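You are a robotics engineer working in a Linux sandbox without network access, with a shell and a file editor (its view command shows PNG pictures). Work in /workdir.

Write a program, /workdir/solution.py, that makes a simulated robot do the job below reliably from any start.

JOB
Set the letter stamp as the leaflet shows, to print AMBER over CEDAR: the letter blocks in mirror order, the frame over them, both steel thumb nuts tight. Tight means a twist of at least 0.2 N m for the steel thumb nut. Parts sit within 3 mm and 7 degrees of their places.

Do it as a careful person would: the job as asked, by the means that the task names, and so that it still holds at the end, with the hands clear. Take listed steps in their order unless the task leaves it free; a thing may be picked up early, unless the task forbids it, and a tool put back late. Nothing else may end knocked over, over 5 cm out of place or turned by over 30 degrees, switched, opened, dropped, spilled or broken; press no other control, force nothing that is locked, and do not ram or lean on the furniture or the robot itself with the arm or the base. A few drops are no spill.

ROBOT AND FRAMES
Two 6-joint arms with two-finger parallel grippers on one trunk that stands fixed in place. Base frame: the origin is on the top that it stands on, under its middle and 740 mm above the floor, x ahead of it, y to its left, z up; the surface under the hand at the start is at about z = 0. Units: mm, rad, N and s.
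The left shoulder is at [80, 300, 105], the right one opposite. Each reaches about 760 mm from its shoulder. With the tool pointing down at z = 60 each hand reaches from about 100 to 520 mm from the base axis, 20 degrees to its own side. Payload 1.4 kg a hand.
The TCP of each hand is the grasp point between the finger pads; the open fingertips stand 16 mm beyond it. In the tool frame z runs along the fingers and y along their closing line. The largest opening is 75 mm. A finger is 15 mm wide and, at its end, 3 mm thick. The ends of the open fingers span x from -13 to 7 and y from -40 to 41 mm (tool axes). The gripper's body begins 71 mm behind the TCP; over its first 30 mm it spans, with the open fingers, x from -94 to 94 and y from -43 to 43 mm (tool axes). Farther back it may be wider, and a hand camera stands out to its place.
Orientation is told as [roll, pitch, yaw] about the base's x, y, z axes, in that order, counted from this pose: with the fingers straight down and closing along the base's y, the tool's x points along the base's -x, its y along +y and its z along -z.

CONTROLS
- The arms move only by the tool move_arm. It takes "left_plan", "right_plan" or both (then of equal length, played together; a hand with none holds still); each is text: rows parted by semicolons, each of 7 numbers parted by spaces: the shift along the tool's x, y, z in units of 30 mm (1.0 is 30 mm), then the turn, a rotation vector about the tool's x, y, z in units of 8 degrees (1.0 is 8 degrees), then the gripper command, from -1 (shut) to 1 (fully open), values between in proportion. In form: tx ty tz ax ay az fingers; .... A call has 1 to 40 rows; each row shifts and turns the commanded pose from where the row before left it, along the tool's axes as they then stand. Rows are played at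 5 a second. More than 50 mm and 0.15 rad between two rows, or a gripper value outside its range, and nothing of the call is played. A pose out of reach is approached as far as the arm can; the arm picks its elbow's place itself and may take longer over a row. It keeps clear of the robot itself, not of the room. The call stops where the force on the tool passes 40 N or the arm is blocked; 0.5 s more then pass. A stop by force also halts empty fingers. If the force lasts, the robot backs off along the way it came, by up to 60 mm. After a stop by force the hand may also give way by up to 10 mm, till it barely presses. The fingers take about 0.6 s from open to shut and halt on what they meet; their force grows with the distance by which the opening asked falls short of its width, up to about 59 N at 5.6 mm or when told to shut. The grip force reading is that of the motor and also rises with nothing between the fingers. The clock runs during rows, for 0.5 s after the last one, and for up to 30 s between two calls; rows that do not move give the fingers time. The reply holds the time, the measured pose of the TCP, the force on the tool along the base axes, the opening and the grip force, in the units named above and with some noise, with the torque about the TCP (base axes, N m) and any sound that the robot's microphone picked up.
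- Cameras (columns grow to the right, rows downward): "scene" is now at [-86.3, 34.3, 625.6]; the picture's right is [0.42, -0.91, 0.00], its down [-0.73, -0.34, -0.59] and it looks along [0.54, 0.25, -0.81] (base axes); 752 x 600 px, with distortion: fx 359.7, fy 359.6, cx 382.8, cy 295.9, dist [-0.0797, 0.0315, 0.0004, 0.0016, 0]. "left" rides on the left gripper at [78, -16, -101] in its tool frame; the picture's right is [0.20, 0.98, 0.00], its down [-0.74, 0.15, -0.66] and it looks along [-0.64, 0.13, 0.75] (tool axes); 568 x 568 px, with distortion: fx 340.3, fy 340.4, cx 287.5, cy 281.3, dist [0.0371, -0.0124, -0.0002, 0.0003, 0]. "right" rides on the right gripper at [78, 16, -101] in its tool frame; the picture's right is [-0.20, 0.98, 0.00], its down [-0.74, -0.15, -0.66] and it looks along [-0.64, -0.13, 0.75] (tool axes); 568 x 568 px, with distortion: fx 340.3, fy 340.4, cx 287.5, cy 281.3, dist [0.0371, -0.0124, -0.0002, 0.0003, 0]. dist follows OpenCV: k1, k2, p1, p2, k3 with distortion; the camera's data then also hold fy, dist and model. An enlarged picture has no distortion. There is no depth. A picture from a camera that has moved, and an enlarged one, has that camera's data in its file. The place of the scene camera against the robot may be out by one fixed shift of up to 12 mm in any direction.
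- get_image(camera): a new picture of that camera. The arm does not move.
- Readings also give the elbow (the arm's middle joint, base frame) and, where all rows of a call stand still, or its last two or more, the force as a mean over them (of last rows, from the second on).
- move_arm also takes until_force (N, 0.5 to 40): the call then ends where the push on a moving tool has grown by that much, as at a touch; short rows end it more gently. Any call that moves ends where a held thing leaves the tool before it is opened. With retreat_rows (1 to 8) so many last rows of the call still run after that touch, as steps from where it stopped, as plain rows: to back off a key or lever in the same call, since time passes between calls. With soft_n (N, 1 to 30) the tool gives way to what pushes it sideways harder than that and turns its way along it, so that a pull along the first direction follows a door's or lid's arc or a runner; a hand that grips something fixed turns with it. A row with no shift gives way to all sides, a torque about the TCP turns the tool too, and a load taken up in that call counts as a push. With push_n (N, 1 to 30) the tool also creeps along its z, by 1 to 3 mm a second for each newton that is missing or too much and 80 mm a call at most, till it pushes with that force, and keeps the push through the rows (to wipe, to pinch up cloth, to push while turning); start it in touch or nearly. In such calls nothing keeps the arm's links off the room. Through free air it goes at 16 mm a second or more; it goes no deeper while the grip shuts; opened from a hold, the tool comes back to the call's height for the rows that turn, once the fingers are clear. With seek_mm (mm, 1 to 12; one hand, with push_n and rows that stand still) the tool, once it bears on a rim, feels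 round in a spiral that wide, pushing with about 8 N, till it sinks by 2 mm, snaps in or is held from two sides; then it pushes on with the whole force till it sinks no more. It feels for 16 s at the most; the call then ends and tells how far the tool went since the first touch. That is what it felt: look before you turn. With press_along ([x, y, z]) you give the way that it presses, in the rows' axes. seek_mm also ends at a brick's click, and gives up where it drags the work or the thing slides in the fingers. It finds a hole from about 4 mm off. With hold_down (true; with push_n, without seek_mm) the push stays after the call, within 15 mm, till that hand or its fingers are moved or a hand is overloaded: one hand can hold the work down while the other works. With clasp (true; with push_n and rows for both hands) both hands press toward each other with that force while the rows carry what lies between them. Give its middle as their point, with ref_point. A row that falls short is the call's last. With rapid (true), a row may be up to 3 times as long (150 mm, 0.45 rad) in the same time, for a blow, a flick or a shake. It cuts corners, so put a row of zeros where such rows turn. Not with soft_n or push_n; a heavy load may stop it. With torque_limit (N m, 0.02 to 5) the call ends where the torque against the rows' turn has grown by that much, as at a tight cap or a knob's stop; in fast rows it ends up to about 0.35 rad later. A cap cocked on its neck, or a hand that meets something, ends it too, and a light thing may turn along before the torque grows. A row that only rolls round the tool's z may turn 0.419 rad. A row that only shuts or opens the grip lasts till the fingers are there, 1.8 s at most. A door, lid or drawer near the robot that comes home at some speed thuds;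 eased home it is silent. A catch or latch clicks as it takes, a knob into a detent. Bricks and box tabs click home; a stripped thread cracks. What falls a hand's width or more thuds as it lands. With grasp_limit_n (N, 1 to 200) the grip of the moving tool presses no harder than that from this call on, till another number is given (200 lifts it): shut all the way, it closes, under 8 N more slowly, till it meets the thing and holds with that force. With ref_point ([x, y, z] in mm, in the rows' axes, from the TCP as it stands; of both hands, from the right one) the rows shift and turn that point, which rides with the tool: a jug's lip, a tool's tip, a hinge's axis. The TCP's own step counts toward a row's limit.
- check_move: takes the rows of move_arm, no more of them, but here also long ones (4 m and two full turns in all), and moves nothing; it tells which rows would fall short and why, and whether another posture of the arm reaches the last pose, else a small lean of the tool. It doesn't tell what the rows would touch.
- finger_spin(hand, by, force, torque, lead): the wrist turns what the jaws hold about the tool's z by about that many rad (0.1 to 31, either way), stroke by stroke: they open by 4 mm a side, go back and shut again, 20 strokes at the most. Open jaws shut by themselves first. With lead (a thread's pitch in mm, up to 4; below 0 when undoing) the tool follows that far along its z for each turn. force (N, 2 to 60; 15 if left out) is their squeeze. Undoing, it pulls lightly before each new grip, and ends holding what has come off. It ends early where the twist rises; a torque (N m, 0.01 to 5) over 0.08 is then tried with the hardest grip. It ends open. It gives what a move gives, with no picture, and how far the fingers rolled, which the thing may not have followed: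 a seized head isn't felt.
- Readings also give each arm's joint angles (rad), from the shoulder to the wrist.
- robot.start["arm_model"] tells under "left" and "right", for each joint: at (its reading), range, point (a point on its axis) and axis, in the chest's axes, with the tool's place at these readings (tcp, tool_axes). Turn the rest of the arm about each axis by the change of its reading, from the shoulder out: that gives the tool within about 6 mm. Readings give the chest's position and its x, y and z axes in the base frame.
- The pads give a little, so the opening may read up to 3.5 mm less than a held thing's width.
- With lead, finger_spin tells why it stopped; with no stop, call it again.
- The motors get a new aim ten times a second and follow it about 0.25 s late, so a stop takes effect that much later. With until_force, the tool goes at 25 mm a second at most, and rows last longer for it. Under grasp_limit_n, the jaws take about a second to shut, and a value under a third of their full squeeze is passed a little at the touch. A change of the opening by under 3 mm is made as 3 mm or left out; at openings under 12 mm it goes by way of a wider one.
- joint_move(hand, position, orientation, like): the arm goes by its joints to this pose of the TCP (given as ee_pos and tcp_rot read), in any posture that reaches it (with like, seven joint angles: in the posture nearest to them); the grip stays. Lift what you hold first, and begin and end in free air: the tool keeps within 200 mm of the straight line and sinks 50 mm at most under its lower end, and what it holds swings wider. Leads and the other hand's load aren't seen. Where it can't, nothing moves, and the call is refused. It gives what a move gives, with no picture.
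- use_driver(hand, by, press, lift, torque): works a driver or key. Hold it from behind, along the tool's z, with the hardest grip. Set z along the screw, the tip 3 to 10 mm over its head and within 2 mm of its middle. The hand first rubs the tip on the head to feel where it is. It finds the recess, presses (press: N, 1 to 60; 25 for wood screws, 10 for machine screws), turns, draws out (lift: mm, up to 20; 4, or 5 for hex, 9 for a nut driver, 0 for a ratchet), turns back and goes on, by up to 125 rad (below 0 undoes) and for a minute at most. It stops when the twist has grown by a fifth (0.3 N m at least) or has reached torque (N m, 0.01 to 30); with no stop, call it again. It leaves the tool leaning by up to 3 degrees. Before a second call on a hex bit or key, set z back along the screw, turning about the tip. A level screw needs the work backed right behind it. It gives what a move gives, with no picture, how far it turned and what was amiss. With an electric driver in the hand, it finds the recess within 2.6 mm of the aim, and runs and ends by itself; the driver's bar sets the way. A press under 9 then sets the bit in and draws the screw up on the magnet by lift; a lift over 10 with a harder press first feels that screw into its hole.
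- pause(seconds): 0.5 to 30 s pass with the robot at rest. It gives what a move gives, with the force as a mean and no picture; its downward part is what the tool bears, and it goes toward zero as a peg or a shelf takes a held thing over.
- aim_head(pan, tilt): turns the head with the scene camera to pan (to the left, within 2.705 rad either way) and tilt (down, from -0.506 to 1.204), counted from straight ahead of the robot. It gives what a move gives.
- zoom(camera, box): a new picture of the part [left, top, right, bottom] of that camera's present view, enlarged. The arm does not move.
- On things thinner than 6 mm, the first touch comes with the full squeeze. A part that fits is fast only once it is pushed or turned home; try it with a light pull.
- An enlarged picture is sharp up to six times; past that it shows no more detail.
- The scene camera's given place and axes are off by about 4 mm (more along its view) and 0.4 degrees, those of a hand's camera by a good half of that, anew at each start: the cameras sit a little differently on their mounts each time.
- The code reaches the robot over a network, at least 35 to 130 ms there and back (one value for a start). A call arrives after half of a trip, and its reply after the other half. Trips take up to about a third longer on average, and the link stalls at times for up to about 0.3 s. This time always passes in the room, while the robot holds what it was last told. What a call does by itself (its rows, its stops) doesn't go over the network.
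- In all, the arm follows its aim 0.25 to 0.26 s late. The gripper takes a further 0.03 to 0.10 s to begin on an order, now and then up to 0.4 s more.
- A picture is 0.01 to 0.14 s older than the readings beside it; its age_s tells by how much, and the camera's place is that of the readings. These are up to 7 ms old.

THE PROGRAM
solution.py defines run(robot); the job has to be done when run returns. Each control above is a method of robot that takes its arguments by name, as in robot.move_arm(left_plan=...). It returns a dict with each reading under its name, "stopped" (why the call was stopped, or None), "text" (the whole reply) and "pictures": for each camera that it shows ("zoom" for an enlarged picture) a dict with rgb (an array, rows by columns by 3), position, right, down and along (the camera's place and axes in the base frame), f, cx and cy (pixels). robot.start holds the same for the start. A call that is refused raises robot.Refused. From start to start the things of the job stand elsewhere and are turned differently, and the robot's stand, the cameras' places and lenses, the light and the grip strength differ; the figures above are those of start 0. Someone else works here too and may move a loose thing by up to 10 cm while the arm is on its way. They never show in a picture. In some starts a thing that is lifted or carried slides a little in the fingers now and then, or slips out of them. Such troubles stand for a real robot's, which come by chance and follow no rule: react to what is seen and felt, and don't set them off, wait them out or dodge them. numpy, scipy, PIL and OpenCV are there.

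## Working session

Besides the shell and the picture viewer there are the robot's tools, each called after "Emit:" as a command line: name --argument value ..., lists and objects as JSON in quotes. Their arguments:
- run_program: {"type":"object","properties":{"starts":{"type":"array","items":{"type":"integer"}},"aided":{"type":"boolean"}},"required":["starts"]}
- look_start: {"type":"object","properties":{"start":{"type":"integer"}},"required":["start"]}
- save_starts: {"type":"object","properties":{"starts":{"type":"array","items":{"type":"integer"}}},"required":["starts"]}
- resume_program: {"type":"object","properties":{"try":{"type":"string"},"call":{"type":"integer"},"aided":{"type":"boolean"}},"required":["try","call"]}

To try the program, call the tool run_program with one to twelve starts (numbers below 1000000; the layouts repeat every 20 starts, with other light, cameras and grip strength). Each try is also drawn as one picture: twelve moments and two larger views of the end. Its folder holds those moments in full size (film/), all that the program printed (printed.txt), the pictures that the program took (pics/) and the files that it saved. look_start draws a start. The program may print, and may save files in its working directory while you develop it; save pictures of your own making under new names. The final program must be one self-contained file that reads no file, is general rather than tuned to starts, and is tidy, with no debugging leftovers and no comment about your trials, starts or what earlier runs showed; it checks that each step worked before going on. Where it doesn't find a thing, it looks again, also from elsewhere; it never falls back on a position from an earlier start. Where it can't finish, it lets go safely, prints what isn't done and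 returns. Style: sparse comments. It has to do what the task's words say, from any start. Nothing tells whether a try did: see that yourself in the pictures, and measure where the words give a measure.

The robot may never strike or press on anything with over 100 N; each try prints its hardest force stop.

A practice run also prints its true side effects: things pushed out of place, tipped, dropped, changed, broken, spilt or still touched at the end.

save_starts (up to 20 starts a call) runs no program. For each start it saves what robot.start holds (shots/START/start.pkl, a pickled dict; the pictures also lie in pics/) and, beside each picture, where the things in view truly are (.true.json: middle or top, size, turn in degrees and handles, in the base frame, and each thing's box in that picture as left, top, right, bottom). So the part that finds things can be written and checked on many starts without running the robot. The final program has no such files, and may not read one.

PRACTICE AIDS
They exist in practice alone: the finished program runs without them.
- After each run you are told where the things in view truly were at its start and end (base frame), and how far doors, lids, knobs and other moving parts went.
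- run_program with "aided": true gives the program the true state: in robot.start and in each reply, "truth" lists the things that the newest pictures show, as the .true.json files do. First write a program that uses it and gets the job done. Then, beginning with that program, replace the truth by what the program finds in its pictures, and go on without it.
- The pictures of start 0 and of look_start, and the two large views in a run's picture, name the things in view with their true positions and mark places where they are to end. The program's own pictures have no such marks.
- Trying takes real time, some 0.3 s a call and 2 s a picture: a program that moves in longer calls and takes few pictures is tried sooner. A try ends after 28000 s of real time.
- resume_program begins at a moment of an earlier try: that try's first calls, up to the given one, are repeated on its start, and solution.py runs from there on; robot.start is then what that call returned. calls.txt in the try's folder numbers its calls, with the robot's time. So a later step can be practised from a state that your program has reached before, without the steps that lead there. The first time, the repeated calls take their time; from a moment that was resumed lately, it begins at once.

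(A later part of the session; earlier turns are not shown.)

```bash
cd /workdir && cat src/f_plan.py; cat devlog.py
```

```text
# ---------------------------------------------------------------- grips and routes

CLEAR = 52.
LEANS = (0, -7, 7, -14, 14, -21, 21)


class Grip:
    """A way to hold a part: the tool's pose in the part's axes, with the fingertips at a height."""

    def __init__(self, width, height, yaw, lean, offset=.8, depth=0.):
        self.width, self.opening, self.lean, self.cost = width, min(75., width + 12), lean, (lean / 12) ** 2
        self.T = hand_down(0, 0, height, rad(yaw)) @ pose(R=turn((0, rad(lean), 0))) @ pose((offset, 0, depth - TIP))


def letter_grips(yaws=(0, 90, 180, 270), neighbours=()):
    """The fingers have to pass the letter's neighbours on the sides given."""
    profile = np.concatenate([np.linspace((7.3, 0, TIP), (7.9, 0, -14), 30),
                              np.linspace((-5.7, 0, TIP), (-26.5, 0, -14), 30)])
    grips = []
    for yaw, lean, offset in itertools.product(yaws, LEANS, (1.2, 3.5, -.5) if neighbours else (1.2,)):
        grip = Grip(13 if yaw % 180 else 15, LETTER_TOP - 10.3 + abs(lean) / 14, yaw, lean, offset)
        grip.cost += abs(offset - 1.2) / 8
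        P = apply(grip.T, profile)
        for side in neighbours:
            reach = (side * P[P[:, 2] < LETTER_TOP - 3.3, 0]).max()
            grip.cost += 2 * max(0., reach - (PITCH - 7.3)) ** 2 + 2 * (side * grip.T[0, 0] > 0)
        grips.append(grip)
    return grips


def frame_grips(room):
    """The fingertips reach below the frame as far as there is room under it."""
    return [Grip(2 * FRAME_HALF[1], 6.5 * abs(math.sin(rad(lean))) - min(4.5, room - .8), yaw, lean)
            for yaw in (0, 180) for lean in range(-24, 25, 4)]


def fallen_grips(name):
    """Grips from all round, each with the tilt from which the part still drops onto its foot."""
    for lean, depth in itertools.product(range(-180, 180, 5), (5.5, 3.5, 1.5)):
        steep = abs(lean) <= 70
        if kind(name) == 'nut':
            ways = [(25.4, 0., yaw, 24) for yaw in range(0, 360, 20)]
        else:
            ways = ([(15, 3.5 + depth / 4, yaw, 18) if steep else (20, -5., yaw, 18) for yaw in (0, 180)]
                    + [(13, 2. * steep, yaw, 28) for yaw in (90, 270)])
        for width, height, yaw, tilt in ways:
            grip = Grip(width, height, yaw, lean, 0., depth)
            grip.cost = (5.5 - depth) / (1 if kind(name) == 'nut' else 3)
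            yield grip, tilt


NUT_GRIPS = [Grip(25.4, NUT_BOSS + 1.5, yaw, lean) for yaw in range(0, 360, 30) for lean in LEANS]


class Leg:
    """One carry: which hand takes the part how, and where to."""

    def __init__(self, cost=math.inf, hand=None, grip=None, goal=None, last=True):
        self.cost, self.hand, self.grip, self.goal, self.last = cost, hand, grip, goal, last


class Planner:
    def __init__(self, world):
        self.world, self.setbacks = world, []

    def strain(self, hand, T, rise=26., obstacles=None):
        """The cost of working at T: high near the joints' limits, near other things and where it went wrong before."""
        if hand.chain.solve(T)[1] < -.1:
            return math.inf
        M = hand.command(T)
        margin = min(hand.chain.solve(shifted(M, z * UP))[1] for z in (-3, rise))
        if margin < .045:
            return math.inf
        again = sum(norm(gap(U, T)[:2]) < 12 and norm(gap(U, T)[3:]) < .09 for U in self.setbacks)
        return (max(0., .2 - margin) / .08) ** 2 + (max(0., 20 - self.world.clearance(T, obstacles)) / 7) ** 2 + 3 * again

    @staticmethod
    def crowding(T, grip, others):
        """The cost of the fingers' coming near other parts as they close at T."""
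        P = np.concatenate([(FINGER + (0, width / 2, 0)) * (1, side, 1) for width in (grip.width, grip.opening) for side in (-1, 1)])
        return 3 * max(0., 2.5 - others.distance(apply(T, P))) ** 2

    def leg(self, part, start, goals, grips, busy, limit=math.inf):
        best, others = Leg(limit), self.world.around(part)
        for hand, grip in itertools.product(self.world.hands, sorted(grips, key=lambda g: g.cost)):
            cost = grip.cost + 3. * (busy not in (None, hand))
            cost += self.strain(hand, start @ grip.T) if cost < best.cost else 0
            cost += self.crowding(start @ grip.T, grip, others) if cost < best.cost else 0
            for goal in goals:
                total = cost + .3 * norm(gap(goal, start)[3:])
                total += self.strain(hand, goal @ grip.T) if total < best.cost else 0
                if total < best.cost:
                    best = Leg(total, hand, grip, goal)
        return best

    def route(self, part, goals, grips, any_grips, busy):
        """The next leg towards one of the goals; it may be to a stop where the part is gripped anew."""
        best = self.leg(part, part.T, goals, grips, busy)
        for angle in (-90, 90, -120, 120, -60, 60, -150, 150) if best.cost > 10 and part.name in LETTERS else ():
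            stop = part.T @ flat(0, 0, 0, rad(angle))
            first = self.leg(part, part.T, [stop], any_grips, busy, best.cost - 9)
            if first.hand:
                second = self.leg(part, stop, goals, grips, first.hand, best.cost - 9 - first.cost)
                if second.hand:
                    best = Leg(first.cost + 9 + second.cost, first.hand, first.grip, stop, False)
        return best

    def free_places(self, part, obstacles):
        """Level places with nothing near, best first, and what speaks against each."""
        world, places = self.world, []
        for x, y in itertools.product(range(130, 500, 30), range(-300, 301, 30)):
            p = np.array([x, y, world.ground((x, y, 0))])
            ring = p + [(r * math.cos(a), r * math.sin(a), 4) for r in (0, 14, 28) for a in np.arange(12) * math.pi / 6]
            if (p[2] < RIM and obstacles.distance(ring) > 3 and world.before_leaflet(p) > 50
                    and np.linalg.norm(world.clutter[:, :2] - p[:2], axis=1).min(initial=99) > 45):
                places.append(((max(0., world.nearest(p).outside(p)) / 40) ** 2 + norm(p - part.T[:3, 3]) / 150, p))
        return sorted(places, key=lambda place: place[0])[:30]

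    def pick_ups(self, part, obstacles, busy):
        """For each hand the best ways to pick up a fallen part and let it go upright, or else on its side:
        their cost, the grip, the hand's lean as it lets go, and the quarter turns that are then left."""
        best = {}
        for grip, tilt in fallen_grips(part.name):
            T = part.T @ grip.T
            if T[2, 2] > -.78 or T[2, 0] < -.37:
                continue
            crowding = self.crowding(T, grip, obstacles) + grip.cost + 12 * (1 + T[2, 2]) + 20 * min(0., T[2, 0]) ** 2
            for hand in self.world.hands:
                strain = None
                for left, lean in itertools.product((0, -1, 1), (0, -14, 14, -28, -38, -44)):
                    askew = abs(wrap(grip.lean - 90 * left - lean, 360)) / (20 if left else tilt)
                    cost = crowding + 4 * askew ** 2 + (lean / 30) ** 2 + 3. * (busy is not hand) + 25 * abs(left)
                    if askew <= 1 and cost < best.get((hand, left, lean), (60,))[0]:
                        strain = self.strain(hand, T, 22, obstacles) if strain is None else strain
                        if cost + strain < best.get((hand, left, lean), (60,))[0]:
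                            best[hand, left, lean] = cost + strain, hand, grip, lean, left
        return sorted(best.values(), key=lambda way: way[0])

    def righting(self, part, busy):
        """The leg that stands a fallen part up in a free place, or lays it where that can be done next."""
        best, obstacles = Leg(), self.world.obstacles(part)
        places = self.free_places(part, obstacles)
        for first, hand, grip, lean, left in self.pick_ups(part, obstacles, busy)[:8]:
            for (second, place), yaw in itertools.product(places, np.radians(range(0, 360, 30))):
                goal = hand_down(*place, yaw) @ pose(R=turn((0, rad(lean), 0)) @ grip.T[:3, :3].T)
                goal[2, 3] += place[2] - apply(goal, part.shape.edges)[..., 2].min()
                cost = first + second
                cost += self.strain(hand, goal @ grip.T, 22, obstacles) if cost < best.cost else 0
                cost += self.crowding(goal @ grip.T, grip, obstacles) if cost < best.cost else 0
                if left and cost < best.cost:
                    again = pose(place) @ Grip(0, 6, deg(yaw) + 180 * (left > 0), 30).T
                    cost += min(self.strain(other, again, 22, obstacles) for other in self.world.hands)
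                if cost < best.cost:
                    best = Leg(cost, hand, grip, goal, not left)
        return best

    def stroke(self, nut, busy):
        """The hand that can turn a nut best, and the yaws between which it can."""
        best = (0., None, 0., 0.)
        for hand in self.world.hands:
            yaws, run = hand.polar(nut)[0] + np.radians(np.arange(-105, 106, 5)), []
            for yaw in yaws:
                run = run + [yaw] if self.strain(hand, flat(*nut[:3, 3], yaw) @ NUT_GRIPS[0].T, 14) < 4 else []
                if run:
                    merit = min(run[-1] - run[0], 3.) + .5 * (hand is busy)
                    best = max(best, (merit, hand, run[-1], max(run[0], run[-1] - 3.3)), key=lambda b: b[0])
        return best[1:]


import pickle, time as _time
np.set_printoptions(precision=2,suppress=True,linewidth=200)
_LOG=open('dev.txt','w')
def D(*a): _p(*a,file=_LOG,flush=True)
_p=print
def print(*a,**k):
    _p(*[str(x)[:110] for x in a],**k); D('PRINT',_n(),*a)
U6=np.array([1,1,1,57.3,57.3,57.3])
ARM_MODEL={'left': {'at': [0.00419, 0.43459, 0.0, 1.26693, 1.43484, 1.56573, 0.00855], 'range': [[-2.58309, 3.01942], [-1.53589, 2.05949], [0.0, 0.0], [0.03491, 3.05433], [-1.53589, 1.53589], [0.03491, 3.10669], [-2.05949, 2.05949]], 'point': [[60.0, 300.0, -40.9], [80.0, 299.9, 0.0], [80.0, 299.9, 0.0], [191.2, 299.4, 239.5], [441.9, 298.4, 267.0], [481.8, 298.2, 193.2], [442.5, 298.2, 157.7]], 'axis': [[0.0, 0.0, -1.0], [0.0042, 1.0, 0.0], [0.0, 0.0, 0.0], [0.0042, 1.0, 0.0], [0.0042, 1.0, 0.0], [1.0, -0.0042, 0.0052], [-0.0051, 0.005, 1.0]], 'slides': [False, False, False, False, False, False, False], 'tcp': [399.1, 297.4, 26.5], 'tool_axes': [[-1.0, -0.0045, -0.0051], [-0.0044, 1.0, -0.0051], [0.0051, -0.005, -1.0]]}, 'right': {'at': [0.00384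, 0.43406, 0.0, 1.27077, 1.43292, 1.56661, 0.00803], 'range': [[-2.58309, 3.01942], [-1.53589, 2.05949], [0.0, 0.0], [0.03491, 3.05433], [-1.53589, 1.53589], [0.03491, 3.10669], [-2.05949, 2.05949]], 'point': [[60.0, -300.0, -40.9], [80.0, -299.9, 0.0], [80.0, -299.9, 0.0], [191.0, -299.5, 239.6], [441.8, -298.5, 266.3], [481.6, -298.3, 192.4], [442.3, -298.4, 157.0]], 'axis': [[0.0, 0.0, 1.0], [-0.0039, 1.0, 0.0], [0.0, 0.0, 0.0], [-0.0039, 1.0, 0.0], [-0.0039, 1.0, 0.0], [-1.0, -0.0039, -0.0038], [0.0037, 0.0042, -1.0]], 'slides': [False, False, False, False, False, False, False], 'tcp': [398.7, -297.6, 25.8], 'tool_axes': [[-1.0, 0.0042, -0.0037], [0.0042, 1.0, 0.0043], [0.0037, 0.0042, -1.0]]}}
class Logged:
    def __init__(s,robot):
        s._r=robot; s.start=dict({'arm_model':ARM_MODEL},**robot.start); s.Refused=robot.Refused; s.log=[('start',{},s.strip(robot.start))]; s.pics=0
    def strip(s,r):
        r=dict(r); r['pictures']={c:{k:v for k,v in p.items() if k!='rgb'} for c,p in r.get('pictures',{}).items()}
        return r
    def __getattr__(s,n):
        def f(**k):
            try: r=getattr(s._r,n)(**k)
            except s._r.Refused as e:
                s.log.append((n,k,{'refused':str(e)})); D('REFUSED',n,e); raise
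            s.log.append((n,k,s.strip(r)))
            if r.get('pictures'): s.pics+=1
            if r.get('stopped') or 'out of reach' in r['text']: D('  STOP',len(s.log)-1,r.get('stopped'),r['text'][:150].replace('\n',' | '))
            for line in r['text'].split('\n'):
                if 'sound' in line.lower() or 'heard' in line.lower(): D('  HEARD',len(s.log)-1,line)
            return r
        return f
_R=[None]; _FITS=[]
def _n(): return len(_R[0].log)-1
def _wrap(cls,name,after):
    old=getattr(cls,name,None)
    if old is None: return
    def new(self,*a,**k):
        r=old(self,*a,**k); after(self,r,*a,**k); return r
    setattr(cls,name,new)
_sight=World.sight
def sight(self,eye,view,mark,without=None):
    L=mark.T; V=eye.place(view).T; t=_time.process_time(); r=_sight(self,eye,view,mark,without)
    D('  [%d] sight'%_n(),getattr(eye,'side','head'),mark.name,None if r is None else (gap(r.T,L)*U6,round(r.support,2),r.count),round(_time.process_time()-t,1))
    _FITS.append((_n(),view.T,view.lens,getattr(eye,'width',None),[(p.name,p.T) for p in self.parts+[self.holder,self.tray]],eye.T))
    return r
World.sight=sight
def _note(self,view,hand,extra=()):
    if _FITS and _FITS[-1][0]==_n(): _FITS.pop()
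    _FITS.append((_n(),view.T,view.lens,getattr(hand,'width',None),[(p.name,p.T) for p in self.parts+[self.holder,self.tray]],getattr(hand,'T',None)))
def _inh(self,r,part,view,standing=False):
    D('  [%d] in_hand'%_n(),part.name,'standing' if standing else '',gap(part.local,part.gripped)*U6,round(r.support,2),r.count); _note(self,view,part.base)
_wrap(World,'in_hand',_inh)
def _seat(self,r,seat,view):
    ok=self.seated(seat) is not None
    if ok or r.support>.55 or view.lens=='close': D('  [%d] seat'%_n(),seat,SEATS[seat][0],ok,gap(r.T,self.holder.T@SEATS[seat][1])*U6,round(r.support,2),r.count,round(SHAPES[SEATS[seat][0]].likeness(view,r.T),2) if seat<10 else '')
_wrap(World,'check_seat',_seat)
_find=World.find
def find(self,part,view):
    T=part.T; t=_time.process_time(); _find(self,part,view); D('  [%d] find'%_n(),part.name,gap(part.T,T)*U6,round(_time.process_time()-t,1))
World.find=find
def _gather(self,r,view,*a):
    D('  [%d] gather'%_n(),''.join(p.name if len(p.name)==1 else '?' if p.name in FALLEN else p.name[0] for p in self.parts),dict(self.missing())); _note(self,view,None)
_wrap(World,'gather',_gather)
def _survey(self,r,*a):
    D('  survey',' '.join('%s(%.1f,%.1f,%.1f,%.0f)'%(p.name,*p.T[:3,3],deg(yaw_of(p.T))) for p in self.parts+[self.holder,self.tray]))
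_wrap(World,'survey',_survey)
def _report(self,*a):
    if isinstance(a[0],str): return D('  [%d]'%_n(),*[round(x,2) if isinstance(x,float) else x[:40] if isinstance(x,str) else x for x in a])
    miss,after=a; R=self.holder.T[:3,:3].T
    D('   try',R@miss[:3],miss[3:]*57,'->',R@after[:3],after[3:]*57,self.hand.reply[self.hand.side+'_wrist_force'])
Job.report=_report
_route=Planner.route
_take=Job.take
def take(self,hand,part,grip):
    D('TAKE',_n(),part.name,hand.side,'lean %.0f'%deg(math.acos(-grip.T[2,2]))); _take(self,hand,part,grip)
Job.take=take
_sd=Job.set_down
def set_down(self,part,*a):
    D('DOWN',_n(),part.name,'slid %.1f'%part.slid()); _sd(self,part,*a)
Job.set_down=set_down
def _tum(s,r,name,view,middle,half,part=None):
    r=r[0] if r else (0,None)
    if r[0] or part: D('  [%d] tumbled'%_n(),name,round(r[0],2),None if r[1] is None else (r[1][:3,3],round(deg(tilt_of(r[1])))))
    if part and r[1] is not None: _FITS.append((_n(),view.T,view.lens,_FITS[-1][3],[(p.name,r[1] if p is part else p.T) for p in s.parts+[s.holder,s.tray]],_FITS[-1][5]))
_wrap(World,'tumbled',_tum)
_wrap(Planner,'righting',lambda s,r,part,b:D('RIGHT',_n(),part.name,*([] if not r.hand else [r.hand.side,'cost %.1f'%r.cost,'w',r.grip.width,'phi',r.grip.lean,'pick',(part.T@r.grip.T)[2,:3],'put',(r.goal@r.grip.T)[2,:3],'at',r.goal[:3,3],'tilt %.0f'%deg(tilt_of(r.goal))])))
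_wrap(Job,'leave',lambda s,r,part,*a:D('SET',_n(),part.name))
_wrap(Job,'tighten',lambda s,r,*a:D('TIGHT',_n()))
_wrap(World,'orient',lambda s,r,v:D('  [%d] orient'%_n(),s.oriented,deg(yaw_of(s.holder.T))))
_wrap(Job,'settle',lambda s,r,*a,**k:D('  [%d] settled'%_n(),r*U6))
_wrap(Hand,'find_fingers',lambda s,r:D('fingers',s.side,r,gap(s.mount,np.eye(4))*U6))
_wrap(Hand,'grip',lambda s,r,*a,**k:D('  [%d] grip'%_n(),s.width,r))
_run=run
def run(robot):
    r=_R[0]=Logged(robot)
    try: _run(r)
    finally:
        pickle.dump(r.log,open('log.pkl','wb')); pickle.dump(_FITS,open('fits.pkl','wb'))
        _p('calls',len(r.log),'pics',r.pics)
```

```bash
cd /workdir && cat src/g_job.py
```

```text
# ---------------------------------------------------------------- the job

class Job:
    def __init__(self, robot):
        self.robot, self.world = robot, World(robot)
        self.planner = Planner(self.world)
        self.holder, self.tray = self.world.holder, self.world.tray
        self.hand, self.tight = None, set()

    # getting about and looking

    def park(self, hand):
        outward = math.copysign(1, hand.chain.point[0, 1])
        hand.check(hand.run(hand.way(hand.reachable(hand.unpolar(outward * rad(15), 200, 165, 0, -.1, 0)), 165)))

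    def use(self, hand):
        if self.hand not in (None, hand):
            self.park(self.hand)
        fresh, self.hand = self.hand is not hand, hand
        return fresh

    def look(self, mark, lens='wide', without=None):
        """Takes a picture and places it by a landmark; away from the landmarks it does without."""
        world, view = self.world, self.hand.picture(lens)
        if not world.sight(self.hand, view, mark, without):
            if mark.outside(self.hand.T[:3, 3]) < 12:
                raise Trouble('the %s is not where it was' % mark.name)
            world.sight(self.hand, view, self.tray if mark is self.holder else self.holder)
        return view

    def look_around(self, mark, enough):
        """Looks at a landmark from several sides with the hands' cameras, till enough() is known."""
        world, options = self.world, []
        for hand, side, along in itertools.product(world.hands, (-1, 1), (0, -.6, .6)):
            T = mark.T @ hand_down(along * mark.half[0], side * (mark.half[1] + 9), 95, side * (along - math.pi / 2))
            options.append((self.planner.strain(hand, T, 0) + abs(along), len(options), hand, T))
        for cost, _, hand, T in sorted(options)[:6]:
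            if enough() or cost == math.inf:
                break
            self.use(hand)
            hand.check(hand.run(hand.way(hand.command(T), 150), rest=2))
            view = self.look(mark)
            if not world.oriented:
                world.orient(view)
            if world.missing():
                middle = view.on_level((view.w / 2, view.h / 3), 20)[0]
                world.gather(view, middle, 80)
                world.gather_fallen([(view, middle)])

    # carrying

    def call(self, hand, T, mark):
        """Puts a hand to work near T. One that is new here first looks from higher up, and then this gives True."""
        fresh = self.use(hand)
        if fresh:
            high = hand.reachable(shifted(hand.command(T), (100 - T[2, 3]) * UP))
            hand.check(hand.run(hand.way(high, 165) + hand.wind_up(high, high, 0), rest=2))
            self.look(mark)
        return fresh

    def arrive(self, hand, T, mark, opening):
        self.call(hand, T, mark)
        hand.opening = opening
        hand.come_to(hand.command(T), 7, CLEAR + 22)

    def settle(self, goal, rise, tolerance):
        """Corrects the hand's pose till it is at goal(), which takes a fresh look each time."""
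        hand = self.hand
        for attempt in range(7):
            miss = gap(goal(), hand.T)
            error = max(norm(miss[:2]), deg(abs(miss[5])), deg(norm(miss[3:5])) - 1.5 + tolerance)
            if error < tolerance + (0, 0, .15, .3, .6, .9, 2.5)[attempt]:
                return miss
            hand.come_to(nudged(hand.aim, miss * (.65 if attempt and norm(miss[:2]) < 1.5 else 1)), rise)
        raise Trouble('the %s hand does not get to its place' % hand.side)

    def take(self, hand, part, grip):
        mark, closing = part.base, (part.T @ grip.T)[:3, 1]
        back, rise = (UP - closing * closing[2]) / math.sqrt(1 - closing[2] ** 2), 19.
        self.arrive(hand, shifted(part.T @ grip.T, rise * back), mark, grip.opening)

        def goal():
            self.world.find(part, self.look(mark, without=part))
            return shifted(part.T @ grip.T, rise * back)

        self.world.awkward.append(part.T[:3, 3])
        miss = self.settle(goal, 6, 1.5)
        hand.slide(back * (miss[2] / back[2] - rise), rest=1)
        if not hand.grip(grip.width) and hand.width > grip.width and part.name in LETTERS:
            hand.set_opening(grip.opening, 4)
            hand.slide(2.5 * UP, rest=1)
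            hand.grip(grip.width)
        if not (11 < hand.width < 27 if part.name in FALLEN else hand.holds(grip.width)):
            raise Trouble('the %s was not gripped' % part.label)
        view = self.look(mark, without=part)
        part.home = mark, part.local
        part.put(part.T, hand)
        part.square()
        part.gripped = part.local
        self.world.in_hand(part, view if part.name == 'frame' else hand.picture('close'), standing=True)
        part.gripped = part.local
        self.world.awkward = [p for p in self.world.awkward if norm((p - part.T[:3, 3])[:2]) > 15]

    def lift_over(self, part, T):
        """Carries the held part to the pose T, clear of what stands on the way."""
        hand = self.hand
        hand.slide(10 * UP, 4)
        hand.come_to(hand.command(T @ inv(part.local)), 6, CLEAR + 4 + norm(part.local[:3, 3]))

    def set_down(self, part, mark, stop):
        """Stands the held part at a stop, which is given in the axes of a landmark."""
        hand = self.hand

        def goal(height):
            return shifted(mark.T @ stop, height * UP) @ inv(part.local)

        if part.name in FALLEN:
            return self.lay_down(part, goal(9))
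        hand.come_to(hand.command(goal(10)), 3, 0 if norm(gap(goal(0), hand.T)[:2]) < 15 else CLEAR + 30)
        view = self.look(mark)
        self.world.in_hand(part, view if part.name == 'frame' else hand.picture('close'))
        hand.come_to(nudged(hand.aim, gap(goal(3), hand.T)), 2)
        self.look(mark)
        hand.slide((0, 0, gap(goal(-.5), hand.T)[2]), 2, rest=1)
        part.put(flat(*part.T[:2, 3], stop[2, 3], yaw_of(part.T)), mark)
        hand.set_opening(min(75, hand.width + 10), 4)
        hand.slide(22 * UP)

    def lay_down(self, part, above):
        """Lowers the held part from a pose till the wrist feels it touch, and lets it drop onto a face."""
        hand, forces = self.hand, []
        hand.slide(10 * UP, 4)
        hand.come_to(hand.command(above), 6, TALL + 20)
        while len(forces) < 3 or (forces[-1] < np.median(forces[:3]) + 4.5 and len(forces) < 13):
            hand.slide(-1.5 * UP, rest=2)
            forces.append(hand.reply[hand.side + '_wrist_force'][2])
        self.report('touch', np.array(forces))
        hand.slide(1.5 * UP)
        self.world.parts.remove(part)
        hand.set_opening(hand.width + 14, 4)
        hand.slide(40 * UP, 5)

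    def stand_up(self, part):
        """Looks at a fallen part from a second side, then puts it in a free place, upright or nearer to that."""
        middle, options = part.T[:3, 3], []
        for hand, yaw, lean in itertools.product(self.world.hands, range(0, 360, 15), (0, -14, 14)):
            T = pose(middle) @ Grip(0, 45, yaw, lean).T
            parallax = norm(np.cross(*((e - middle) / norm(e - middle) for e in (part.eye, apply(T, (78, 0, -101))))))
            options.append((self.planner.strain(hand, T, 10) + 10 * max(0., .65 - parallax) + abs(lean) / 14, hand, T))
        cost, hand, T = min(options, key=lambda option: option[0])
        if cost < math.inf:
            self.arrive(hand, T, part.base, 60)
            view = self.look(part.base, without=part)
            found = self.world.tumbled(part.name, view, part.T[:3, 3], 18, part)
            if not found:
                self.world.awkward.append(middle)
                raise Trouble('the %s is not where it was' % part.label)
            part.put(found[0][1])
        leg = self.planner.righting(part, self.hand)
        if not leg.hand:
            raise Trouble('no hand gets at the %s' % part.label)
        mark = self.world.nearest(leg.goal[:3, 3])
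        stop = inv(mark.T) @ leg.goal
        self.take(leg.hand, part, leg.grip)
        self.set_down(part, mark, stop)

    def fetch(self, name, target, places, grips, any_grips):
        """Takes a part in a grip that suits one of some places on a landmark; gives that part and place."""
        for _ in range(7):
            goals = [target.T @ place for place in places]
            legs = [(self.planner.route(p, goals, grips, any_grips, self.hand), p) for p in self.world.loose(name)]
            leg, part = min(legs, key=lambda c: c[0].cost, default=(Leg(), None))
            if not leg.hand:
                break
            mark, goal = part.base, inv(target.T if leg.last else part.base.T) @ leg.goal
            if self.call(leg.hand, part.T @ leg.grip.T, mark):
                continue
            self.take(leg.hand, part, leg.grip)
            if leg.last:
                return part, goal
            self.set_down(part, mark, goal)
        raise Trouble('no %s can be brought to the %s' % (label(name), target.name))

    # assembling

    def insert(self, part, entry, sink, tolerance, play):
        """Lowers the held part from the pose entry, where it first meets the holder, till it is seen to be in.
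        Gives False if it doesn't go in or has slid by more than play in the fingers."""
        hand, lens = self.hand, 'wide' if part.name == 'frame' else 'close'
        rise, aside = 20 if part.name in LETTERS else 12, np.zeros(3)

        def goal(height):
            view = hand.picture(lens)
            if not self.world.sight(hand, view, self.holder):
                raise Trouble('the holder is not where it was')
            self.world.in_hand(part, view)
            return shifted(self.holder.T @ entry, aside + height * UP) @ inv(part.local)

        self.lift_over(part, shifted(self.holder.T @ entry, 23 * UP))
        self.look(self.holder)
        hand.come_to(nudged(hand.aim, gap(goal(4), hand.T)), rise, 0)
        for offset in (0, 0, .9, -.9, 1.7, -1.7):
            aside = offset * hand.T[:3, 0] * (1, 1, 0)
            miss = self.settle(lambda: goal(3), rise, tolerance)
            if part.slid() > play:
                break
            hover = hand.aim
            hand.slide((0, 0, miss[2] - 3 - sink), 1.5, rest=1)
            after = gap(goal(0), hand.T)
            if 1.5 < after[2] < sink - 1.5:
                hand.slide(-2.5 * UP, 1.5, rest=1)
                after = gap(goal(0), hand.T)
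            self.report(miss, after)
            if after[2] > sink - 1.8:
                return True
            hand.come_to(nudged(hover, after * (1, 1, 0, 0, 0, 0) + miss * (0, 0, 1, 1, 1, 1)), rise, 0)
        return False

    def report(self, *a):
        pass

    def mount(self, name, entries, grips, any_grips, sink, tolerance, play):
        """Brings a part to one of the entries of its seat and sets it in by about sink mm."""
        for _ in range(3):
            part, entry = self.fetch(name, self.holder, entries, grips, any_grips)
            if self.insert(part, entry, sink, tolerance, play):
                return part
            self.set_down(part, *part.home)
        raise Trouble('the %s does not go into its place' % label(name))

    def leave(self, part, seat, opening):
        """Lets go of a part over its seat and checks that it sits there."""
        self.hand.set_opening(opening, 4)
        part.base, part.local, part.seat = self.holder, SEATS[seat][1], seat
        self.hand.slide(24 * UP, 5, rest=2)
        self.world.check_seat(seat, self.look(self.holder, 'wide' if part.name == 'frame' else 'close', part))
        if not self.world.seated(seat):
            raise Trouble('the %s does not sit in its place' % part.label)

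    def set_row(self, row):
        """Fills five pockets from one end, so that the fingers have a neighbour on one side only."""
        def cost(side):
            name, pocket = SEATS[row[2]]
            return min([self.planner.route(part, [self.holder.T @ pocket], letter_grips((0, 180), (side,)), letter_grips(),
                                           self.hand).cost for part in self.world.loose(name)], default=0)

        seated = self.world.seated
        side = -1 if seated(row[0]) else 1 if seated(row[-1]) else min((-1, 1), key=cost)
        for seat in row[::-side]:
            if not seated(seat):
                name, pocket = SEATS[seat]
                grips = letter_grips((0, 180), [s for s in (-1, 1) if seat + s in row and seated(seat + s)])
                part = self.mount(name, [shifted(pocket, POCKET_DEPTH * UP)], grips, letter_grips(), 6, .6, 3.5)
                self.leave(part, seat, 21)

    def set_frame(self, seat):
        T = self.world.loose('frame')[0].T
        floor = RIM if self.holder.outside(T[:3, 3]) < 5 else TRAY_FLOOR if self.tray.outside(T[:3, 3]) < 30 else 0
        grips = frame_grips(T[2, 3] - floor)
        part = self.mount('frame', [flat(0, 0, STUD_TOP, yaw) for yaw in (0, math.pi)], grips, grips, 8, .7, 30)
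        tips = apply(self.hand.T, box_corners((-5.7, -30, TIP), (7.3, 30, TIP)))[:, 2].min()
        self.hand.slide((0, 0, RIM + 1.5 - min(tips, part.T[2, 3])), 1.5, rest=1)
        self.leave(part, seat, 70)
        self.press_frame(self.world.seated(seat))

    def press_frame(self, frame):
        """Pushes the frame home, should it hang on the way, with the shut fingers between the rows."""
        leg = self.planner.leg(frame, frame.T, [frame.T], frame_grips(.8), self.hand)
        if leg.hand:
            def goal():
                self.look(self.holder, without=frame)
                return self.holder.T @ above

            above = flat(0, 0, RIM + FRAME_TOP + 18, 0) @ leg.grip.T
            self.arrive(leg.hand, self.holder.T @ above, self.holder, 0)
            miss = self.settle(goal, 6, 2)
            leg.hand.slide((0, 0, miss[2] - 21), 2, rest=1)
            self.leave(frame, frame.seat, 0)

    def set_nut(self, seat):
        entries = [flat(SEATS[seat][1][0, 3], 0, STUD_TOP, yaw) for yaw in np.radians(np.arange(0, 360, 30))]
        self.leave(self.mount('nut', entries, NUT_GRIPS, NUT_GRIPS, NUT_LEAD, .7, 6), seat, 34)

    def tighten(self, nut):
        """Runs a nut down stroke by stroke, then turns it slowly till the wrist feels it tight."""
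        hand, first, last = self.planner.stroke(nut.T, self.hand)
        if not hand or first - last < .9:
            raise Trouble('no hand has room to turn the nut')
        grip, first = Grip(25.4, NUT_BOSS + 1.5, 0, 0, 0), first - .2

        def at(yaw, rise=0.):
            return shifted(flat(*nut.T[:3, 3], yaw), rise * UP) @ grip.T

        def arc(start, end, step=.14):
            return [nudged(hand.command(at(a)), lag) for a in np.linspace(start, end, math.ceil(abs(end - start) / step) + 2)[1:]]

        def look(rise=0.):
            view = self.look(self.holder, 'close', nut)
            fit = best_fit('nut', view, [nut.T], doubt((.1, .1, 1, .005, .005, 1e-4)), self.world.around(nut))
            if fit.support < .5:
                raise Trouble('the nut is not on its stud')
            nut.local = shifted(nut.local, gap(fit.T, nut.T)[2] * UP)
            return at(first, rise)

        def regrip():
            hand.set_opening(34)
            yaw = first + wrap(hand_yaw(hand.T) - first + 2) - 2
            hand.check(hand.run(arc(yaw, first + .2) + arc(first + .2, first), rest=1))
            for _ in range(3):
                miss = gap(look(), hand.T)
                if norm(miss[:2]) < 2.2 and abs(miss[2]) < 2:
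                    break
                lag[:3] += miss[:3] * .7
                hand.check(hand.run(hand.line(nudged(hand.command(at(first)), lag), 2), rest=1))
            if not hand.grip(grip.width):
                raise Trouble('the nut was not gripped')

        self.arrive(hand, at(first, 18), self.holder, 34)
        miss = self.settle(lambda: look(18), 6, 1.5)
        hand.slide((0, 0, miss[2] - 18))
        free, turned, lag = [.05], 0., np.clip(gap(hand.aim, hand.command(at(first))), -8, 8) * (1, 1, 1, 1, 1, 0)
        while turned < 75:
            regrip()
            stopped = hand.run(arc(first, last), rest=1, torque_limit=.25)
            twist = hand.reply[hand.side + '_torque'][2]
            turned += first - last
            self.report('stroke', deg(first - last), stopped, nut.T[2, 3], hand.reply[hand.side + '_wrist_force'], twist, hand.width)
            if not stopped and twist < np.median(free) + .15:
                free.append(twist)
            elif nut.T[2, 3] < NUT_SEAT + 2.5:
                regrip()
                twists = [0.]
                for M in arc(first, first - .7, .05):
                    hand.check(hand.run([M], rest=2))
                    twists.append(hand.reply[hand.side + '_torque'][2] - np.median(free))
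                    if min(twists[-2:]) > .36:
                        break
                self.report('twists', np.array(twists))
                if np.minimum(twists[1:], twists[:-1]).max() > .26:
                    hand.set_opening(34, 4)
                    hand.slide(24 * UP, 5)
                    return self.tight.add(nut.seat)
        raise Trouble('the nut does not get tight')

    # the whole

    def back_off(self):
        """Takes the working hand out of the way, with what it still holds."""
        hand, part = self.hand, self.world.held()
        if hand:
            hand.run([], rest=2)
            if part and hand.width < 7:
                self.world.parts.remove(part)
                self.world.upset = True
            if not self.world.held():
                hand.set_opening(min(75, hand.width + 7), 4)
            hand.slide(max(0., 80 - hand.T[2, 3]) * UP, 5)
            self.park(hand)
            self.hand = hand if self.world.held() else None

    def take_stock(self, attempt):
        """Gets the hands clear and empty, and finds where everything is."""
        world = self.world
        self.back_off()
        for hand in world.hands:
            if not hand.lenses:
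                self.park(hand)
                hand.find_fingers()
        world.survey(*((0, 1), (.3, .95), (-.3, .95))[attempt % 3])
        if world.held():
            self.set_down(world.held(), *world.held().home)
        self.look_around(self.holder, lambda: world.oriented)
        for mark in (self.tray, self.holder):
            self.look_around(mark, lambda: world.fallen() or not world.missing())
        if not world.oriented:
            raise Trouble("the holder's red strip is not in sight")
        self.tight = {seat for seat in self.tight if world.seated(seat)}

    def undone(self):
        return ['the %s is not in its place' % label(name) if not self.world.seated(seat) else 'a nut is not tight'
                for seat, (name, _) in enumerate(SEATS)
                if not self.world.seated(seat) or (name == 'nut' and seat not in self.tight)
                ] + ['the spare letter %s is not in its place' % name for name in self.world.strays()]

    def next_stage(self):
        """Does the letters, or else the frame and the nuts; what is done is checked before more is put over it."""
        seated = self.world.seated
        if self.world.fallen():
            return self.stand_up(min(self.world.fallen(), key=lambda part: self.planner.righting(part, self.hand).cost))
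        if not all(seated(seat) for seat in range(10)):
            if seated(10):
                raise Trouble('a letter is not seen under the frame')
            for row in (range(5), range(5, 10)):
                self.set_row(row)
            return
        if not seated(10):
            if not self.world.loose('frame'):
                raise Trouble('the frame is not in sight')
            self.set_frame(10)
        elif seated(10).T[2, 3] > RIM + 2 and not (seated(11) or seated(12)):
            self.press_frame(seated(10))
        for seat in (11, 12):
            if not seated(seat):
                self.set_nut(seat)
            if seat not in self.tight:
                self.tighten(seated(seat))
        for name in self.world.strays():
            part, stop = self.fetch(name, self.tray, [self.world.spares[name]], letter_grips(), letter_grips())
            self.set_down(part, self.tray, stop)

    def let_go(self):
        """Lowers what is still held till it touches, and opens the hand."""
        hand, part = self.hand, self.world.held()
        if part:
            mark, stop = part.home
            T = mark.T @ stop @ inv(part.local)
            hand.come_to(hand.command(shifted(T, 25 * UP)), 3, CLEAR + 30)
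            hand.run(hand.line(hand.command(T), 2), until_force=8)
            self.world.parts.remove(part)
        self.back_off()

    def run(self):
        stuck, left = 0, math.inf
        for _ in range(40):
            try:
                self.take_stock(stuck)
                if not self.undone():
                    return print('Done: the stamp is set and both nuts are tight.')
                self.next_stage()
            except (Trouble, self.robot.Refused) as trouble:
                print('Looking again:', trouble)
                self.planner.setbacks += [self.hand.T] if self.hand else []
            stuck, left = (0 if len(self.undone()) < left else stuck + 1), min(left, len(self.undone()))
            if stuck > (12 if self.world.upset else 6):
                break
        try:
            self.let_go()
        except (Trouble, self.robot.Refused) as trouble:
            print('While letting go:', trouble)
        print('Not done:', '; '.join(self.undone()) or 'the last check')


def run(robot):
    Job(robot).run()
```

```bash
cd /workdir && cat bench.py; echo ------; cat /tmp/z18.py; echo ------; cat /tmp/z7.py; echo -----; cat /tmp/z3.py; echo -----; cat /tmp/z4.py; echo ----; cat x5.py x6.py; cat ed.py; cat sm.sh ex.sh lg.sh py; ls runs 2>/dev/null | tail -30; ls
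```

```text
"""offline worlds from logged fits"""
exec(open('show.py').read().split("if __name__")[0])
import time
from replay import Fake
_src=open('devlog.py').read(); exec(_src[_src.index('ARM_MODEL='):_src.index('class Logged')])
def world_at(run,i):
    f=Fake('runs/'+run); f.start=dict({'arm_model':ARM_MODEL},**f.start)
    w=World(f); v,parts,T=getview('runs/'+run,i); d=dict(parts)
    w.tray.put(d['tray'],.1); w.holder.put(d['holder'],.1); w.leaflet=w.tray.T@pose((0,100,0))
    for n,U in parts:
        if n in SHAPES and n not in FALLEN: w.parts.append(Part(n,U,w.nearest(U[:3,3])))
    return w,v
def distinct_(found,d=9):
    best=[]
    for r in sorted(found,key=lambda r:-r[0]):
        if all(norm(r[1][:3,3]-b[1][:3,3])>d for b in best): best.append(r)
    return best
------
exec(open('bench.py').read())
name='fallen nut'; shape=FALLEN[name]; res=[]
side=lambda x,y:((x,y),90)
jobs=[('030_start37',12,11,((392,-213),180)),('030_start37',50,49,((401,-218),180)),('030_start37',69,69,((406,-220),180))]
jobs+=[('030_start37',e,i,side(391,-146)) for e,i in ((101,100),(101,101),(119,118),(119,119),(133,132),(133,133),(147,146),(222,222),(224,224),(179,179))]
jobs+=[('033_start37',e,i,side(398,-220)) for e,i in ((71,67),(71,71),(84,83),(88,88),(90,90))]+[('033_start37',e,i,side(367,-202)) for e,i in ((132,128),(148,144),(164,160),(209,209),(132,132))]
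jobs+=[('028_start28',131,109,((379,37),39)),('028_start28',131,116,None),('028_start20',137,129,None),('028_start7',150,136,None),('028_start7',150,149,None),('028_start13',138,132,None)]
for run,e,i,true in jobs[int(sys.argv[1])::2]:
    w,_=world_at(run,e); view=getview('runs/'+run,i)[0]; eye=view.T[:3,3]; hand=eye[2]<400
    w.parts=[p for p in w.parts if p.name!='nut' or p.T[2,3]>20]
    middle=np.r_[true[0],18] if hand else view.on_level((view.w/2,view.h/2),20)[0]; half=18 if hand else 95
    others=w.around(); near=view.centred(middle,half+25,1.5); cov=doubt((2,2,.5,.2,.2,.2))
    for other in w.parts:
        if other.name!='frame': near.cover(apply(other.T, other.shape.edges.reshape(-1, 3) * .8 + (0, 0, 2)), 0)
    def placed(T):
        ray=(T[:3,3]-eye)/norm(T[:3,3]-eye); return shifted(T,ray*(w.ground(T[:3,3])-apply(T,shape.edges)[...,2].min())/ray[2])
    def fitted(T):
        f=best_fit(name,view,[T],cov,others)
        if f.support>.55: f=best_fit(name,view,[f.T],cov,others)
        free=near.shows(near.project(apply(f.T,shape.spots[:,:3]))).mean(); o=shape.stands_out(near,f.T)
        return (f.support+o,f.T,(f.support,f.count,shape.match(view,f.T,'steel',others),bore(view,f.T),free,o))
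    found=[];tried=[]
    for T in map(placed,search_edges(shape,[pose(middle,R) for R in ATTITUDES[name]],near,half,None,'steel',2,300,4)):
        if sum(norm(T[:3,3]-p)<8 for p in tried)<7 and w.before_leaflet(T[:3,3])>12 and not w.taken(name,T,9):
            tried.append(T[:3,3]); found.append(fitted(T))
    for s,T,_ in distinct_(found,10)[:2]: found+=[fitted(placed(pose(T[:3,3],R))) for R in ATTITUDES[name]]
    res.append((run,i,true,found))
pickle.dump(res,open('/tmp/d%s.pkl'%sys.argv[1],'wb'))
------
import sys,pickle,numpy as np,math
res=pickle.load(open('/tmp/d0.pkl','rb'))+pickle.load(open('/tmp/d1.pkl','rb'))
score=eval(sys.argv[1])
for run,i,true,found in sorted(res,key=lambda r:r[:2]):
    ok=[x for x in found if true and np.linalg.norm(x[1][:2,3]-true[0])<16]; ph=[x for x in found if not any(x is y for y in ok)]; line=''
    for tag,c in (('ok',ok),('PH',ph)):
        if c:
            x=max(c,key=lambda x:score(*x[2])); line+=' | %s %.2f'%(tag,score(*x[2]))
            if tag=='ok' or score(*x[2])>float(sys.argv[2]): line+=' s%.2f n%d m%.2f b%.1f f%.1f o%.2f t%.0f h%.0f'%(*x[2],math.degrees(math.acos(np.clip(x[1][2,2],-1,1))),math.degrees(math.atan2(x[1][1,2],x[1][0,2])))
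    print(run[1:3]+run[9:],i,true and true[1],line)
-----
exec(open('bench.py').read())
def cands(w,name,view,middle,half,part=None):
    self=w
    shape, eye, others = FALLEN[name], view.T[:3, 3], self.around(part)
    near, colour = view.centred(middle, half + 20, 1.5), 'cream' if kind(name) == 'letter' else 'steel'
    for other in self.parts:
        if other is not part and other.name != 'frame':
            near.cover(apply(other.T, other.shape.edges.reshape(-1, 3)) * .8 + .2 * apply(other.T, (0, 0, 10)), 0)
    poses, covariance = [pose(middle, R) for R in ATTITUDES[name]], doubt((2, 2, .5, .2, .2, .2))
    found, tried = [], []
    for T in search_edges(shape, poses, near, half, None, colour, 2, 300, 4):
        ray = (T[:3, 3] - eye) / norm(T[:3, 3] - eye)
        T = shifted(T, ray * (self.ground(T[:3, 3]) - apply(T, shape.edges)[..., 2].min()) / ray[2])
        if (sum(norm(T[:3, 3] - p) < 8 for p in tried) >= 7 or self.before_leaflet(T[:3, 3]) < 12 or self.taken(name, T, 9)): continue
        tried.append(T[:3, 3])
        anchor = T[:3, 3]
        fit = best_fit(name, view, [T], covariance, others, pose(anchor, T[:3, :3]))
        if fit.support > .62:
            fit = best_fit(name, view, [fit.T], covariance, others, pose(anchor, fit.T[:3, :3]))
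        if fit.support>.68:
            uv=near.project(apply(fit.T,shape.spots[:,:3]))
            found.append((fit.support,fit.T,fit.count,shape.match(view,fit.T,colour,others),bore(view,fit.T) if colour=='steel' else 1,near.shows(uv).mean()))
    return found
jobs=[('030_start37',e,[e-2,e-1,e],[('nut',p,t)]) for e,p,t in ((12,(404,-219,12),180),(42,(404,-219,12),180),(50,(404,-219,12),180),(65,(404,-219,12),180),(101,(394,-147,19),90),(119,(394,-147,19),90),(133,(394,-147,19),90),(147,(394,-147,19),90))]
for run,ends in (('028_start7',(150,183,215)),('028_start13',(138,171,203)),('028_start20',(137,170,202)),('028_start28',(131,164,196))):
    txt=open('runs/%s/dev.txt'%run).read()
    truth=eval([l for l in txt.split('\n') if l.startswith('TRUTH')][0][6:])
    ends=[int(l.split()[1]) for l in txt.split('\n') if l.startswith('SURVEY')]
    g=[int(l.split()[0][1:-1]) for l in txt.split('\n') if '] gather' in l]
    for k,e in enumerate(ends):
        first=e
        while first-1 in g: first-=1
        jobs.append((run,e,list(range(first,e+1 if k==0 else first+3)),[('nut' if 'nut' in n else 'letter',p,t) for n,p,y,t in truth]))
which=sys.argv[1]; out=[]
for run,e,tiles,truth in jobs:
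    w,_=world_at(run,e)
    for i in tiles:
        v=getview('runs/'+run,i)[0]; middle=v.on_level((v.w/2,v.h/2),20)[0]
        out.append((run,e,i,truth,cands(w,'fallen '+which,v,middle,95)))
pickle.dump(out,open('/tmp/c_%s.pkl'%which,'wb'))
-----
import sys,pickle,numpy as np,math
np.set_printoptions(precision=2,suppress=True,linewidth=200)
which=sys.argv[1]; out=pickle.load(open('/tmp/c_%s.pkl'%which,'rb'))
from collections import defaultdict
S=defaultdict(list); TR={}
for run,e,i,truth,c in out: S[run,e]+=[(*x,i) for x in c]; TR[run,e]=truth
score=eval(sys.argv[2]) if len(sys.argv)>2 else (lambda s,n,m,b,f:s+.4*m+.3*b+.1*min(1,n/45))
for k,c in S.items():
    c.sort(key=lambda x:-score(x[0],*x[2:6])); best=[]
    for x in c:
        if all(np.linalg.norm(x[1][:2,3]-b[1][:2,3])>12 for b in best): best.append(x)
    tr=[t for t in TR[k] if t[0]==which]; line=''; ph=0; got=set()
    for x in best:
        d=[np.linalg.norm(x[1][:2,3]-t[1][:2]) for t in tr]; j=int(np.argmin(d)) if d and min(d)<14 else None
        tilt=math.degrees(math.acos(min(1,x[1][2,2])))
        if j is None:
            ph+=1
            if ph>1: continue
        else: got.add(j)
        line+=' | %s %.2f s%.2f n%d m%.2f b%.2f f%.2f t%.0f%s'%('PH' if j is None else 'ok',score(x[0],*x[2:6]),x[0],*x[2:6],tilt,'/%d'%tr[j][2] if j is not None else '@%d,%d'%tuple(x[1][:2,3]))
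    print(k[0][4:],k[1],line,'MISS %s'%[tr[j][2] for j in range(len(tr)) if j not in got] if len(got)<len(tr) else '')
----


def _exp(self):
    w=self.world; self.take_stock(0)
    rng=np.random.default_rng(int(abs(w.holder.T[0,3])*10))
    for name in ['E','B','nut','D','M','C','nut','A']:
        try:
            part,_=self.fetch(name,[flat(0,0,40,y) for y in (0,1.5,3,4.5)],NUT_GRIPS if name=='nut' else letter_grips(),NUT_GRIPS if name=='nut' else letter_grips())
            hand=self.hand
            hand.slide(10*UP,4)
            poses=hand.way(hand.command(shifted(w.holder.T@_,10*UP)@inv(part.local)),CLEAR+4+norm(part.local[:3,3]))
            k=min(len(poses)-1,int(rng.integers(3,10))); poses=poses[:k+4]
            hand.run(poses,[0]*k+[hand.width+6]*(len(poses)-k),rest=1)
            D('DROP',_n(),name,poses[k][:3,3])
            w.parts.remove(part)
            hand.set_opening(40); hand.slide(20*UP)
        except Trouble as t:
            print('trouble',t); self.take_stock(0)
    self.back_off()
    for pan,tilt in ((0,1),(.3,.95),(-.3,.95)):
        w.survey(pan,tilt); D('SURVEY',_n())
        if pan==0: D('TRUTH',[(t['name'],t['centre'],t['yaw'],t['tilt']) for t in self.robot.get_image(camera='scene').get('truth',[]) if t['tilt']])
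Job.run=_exp

_init=Job.__init__
def _seed(self,robot):
    _init(self,robot); w=self.world
    w.holder.put(flat(163.3,-113.1,0,rad(152))); w.holder.known=w.oriented=True
    for seat in range(12): w.parts.append(Part(SEATS[seat][0],w.holder.T@SEATS[seat][1],w.holder,seat))
    self.tight={11}
Job.__init__=_seed
def edit(p,*pairs):
    s=open(p).read()
    for a,b in pairs:
        assert s.count(a)==1,(p,a,s.count(a))
        s=s.replace(a,b)
    open(p,'w').write(s)
def between(p,a,b):
    s=open(p).read(); i=s.index(a); return s[i:s.index(b,i)]
#!/bin/sh
for r in "$@"; do echo; printf "== $r "; awk '/^   try/{n++} /^TAKE/{printf "%s",substr($4,1,1)} /^DOWN/{printf "{down %s %s %s}",$2,$3,$5; n=0} /^SET/{printf "%s%s ",$3,(n>1?"(" n ")":""); n=0} /\] stroke/{printf "."} /^TIGHT/{printf "T "} /^RIGHT/{printf "<up %s %s>",$2,$4} /^PRINT|STOP|HEARD|REFUSED/{print "\n   " substr($0,1,110)}' runs/$r/dev.txt; done; echo
#!/bin/sh
# ex.sh run from to : log lines of these calls
awk -v a=$2 -v b=$3 '{ if (match($0,/\[[0-9]+\]/) && RSTART<4) n=substr($0,RSTART+1,RLENGTH-2)+0; else if ($1 ~ /^(RIGHT|TAKE|SET|PRINT|DOWN|TIGHT|STOP)$/) n=$2+0; if (n>=a && n<=b) print }' runs/$1/dev.txt | grep -v "\] seat [0-9] " | sed 's/array//g; s/np.float64//g; s/  */ /g; s/(the readings.*//; s/([(]*\[/[/g; s/\[ /[/g' | cut -c1-${4:-130}
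#!/bin/sh
# lg.sh run n : tidy tail
tail -n ${2:-12} runs/$1/dev.txt | sed 's/array//g; s/np.float64//g; s/  */ /g; s/(the readings.*//; s/([(]*\[/[/g' | cut -c1-140
#!/bin/sh
cd /workdir; PYTHONPATH=/workdir:$PYTHONPATH exec python "$@"
021_start20
021_start21
021_start22
021_start23
021_start24
021_start25
022_start20
023_start20
023_start23
024_start26
024_start27
025_start28
025_start29
025_start30
025_start31
026_start31
026_start32
026_start33
026_start34
027_start35
027_start36
027_start37
027_start38
028_start13
028_start20
028_start28
028_start7
029_start37
030_start37
033_start37
base0.py
bench.py
build.sh
dev.py
dev.txt
devlog.py
dimfit.py
ed.py
ex.sh
exp_arm.py
lg.sh
mont.py
multi.py
pics
py
replay.py
runs
shots
show.py
sm.sh
solution.py
src
src_old
src_v2
src_v3
src_v4
start0
summ.py
t1.py
t2.py
t3.py
t4.py
t5.py
t6.py
t7.py
t8.py
t9.py
u1.py
u10.py
u11.py
u12.py
u13.py
u14.py
u15.py
u2.py
u3.py
u4.py
u5.py
u6.py
u7.py
u8.py
u9.py
v1.py
v2.py
v3.py
w1.py
w10.py
w11.py
w12.py
w13.py
w14.py
w15.py
w16.py
w17.py
w18.py
w19.py
w2.py
w3.py
w4.py
w5.py
w6.py
w7.py
w8.py
w9.py
x1.py
x2.py
x3.py
x4.py
x5.py
x6.py
x_done.py
y1.py
y2.py
y3.py
```

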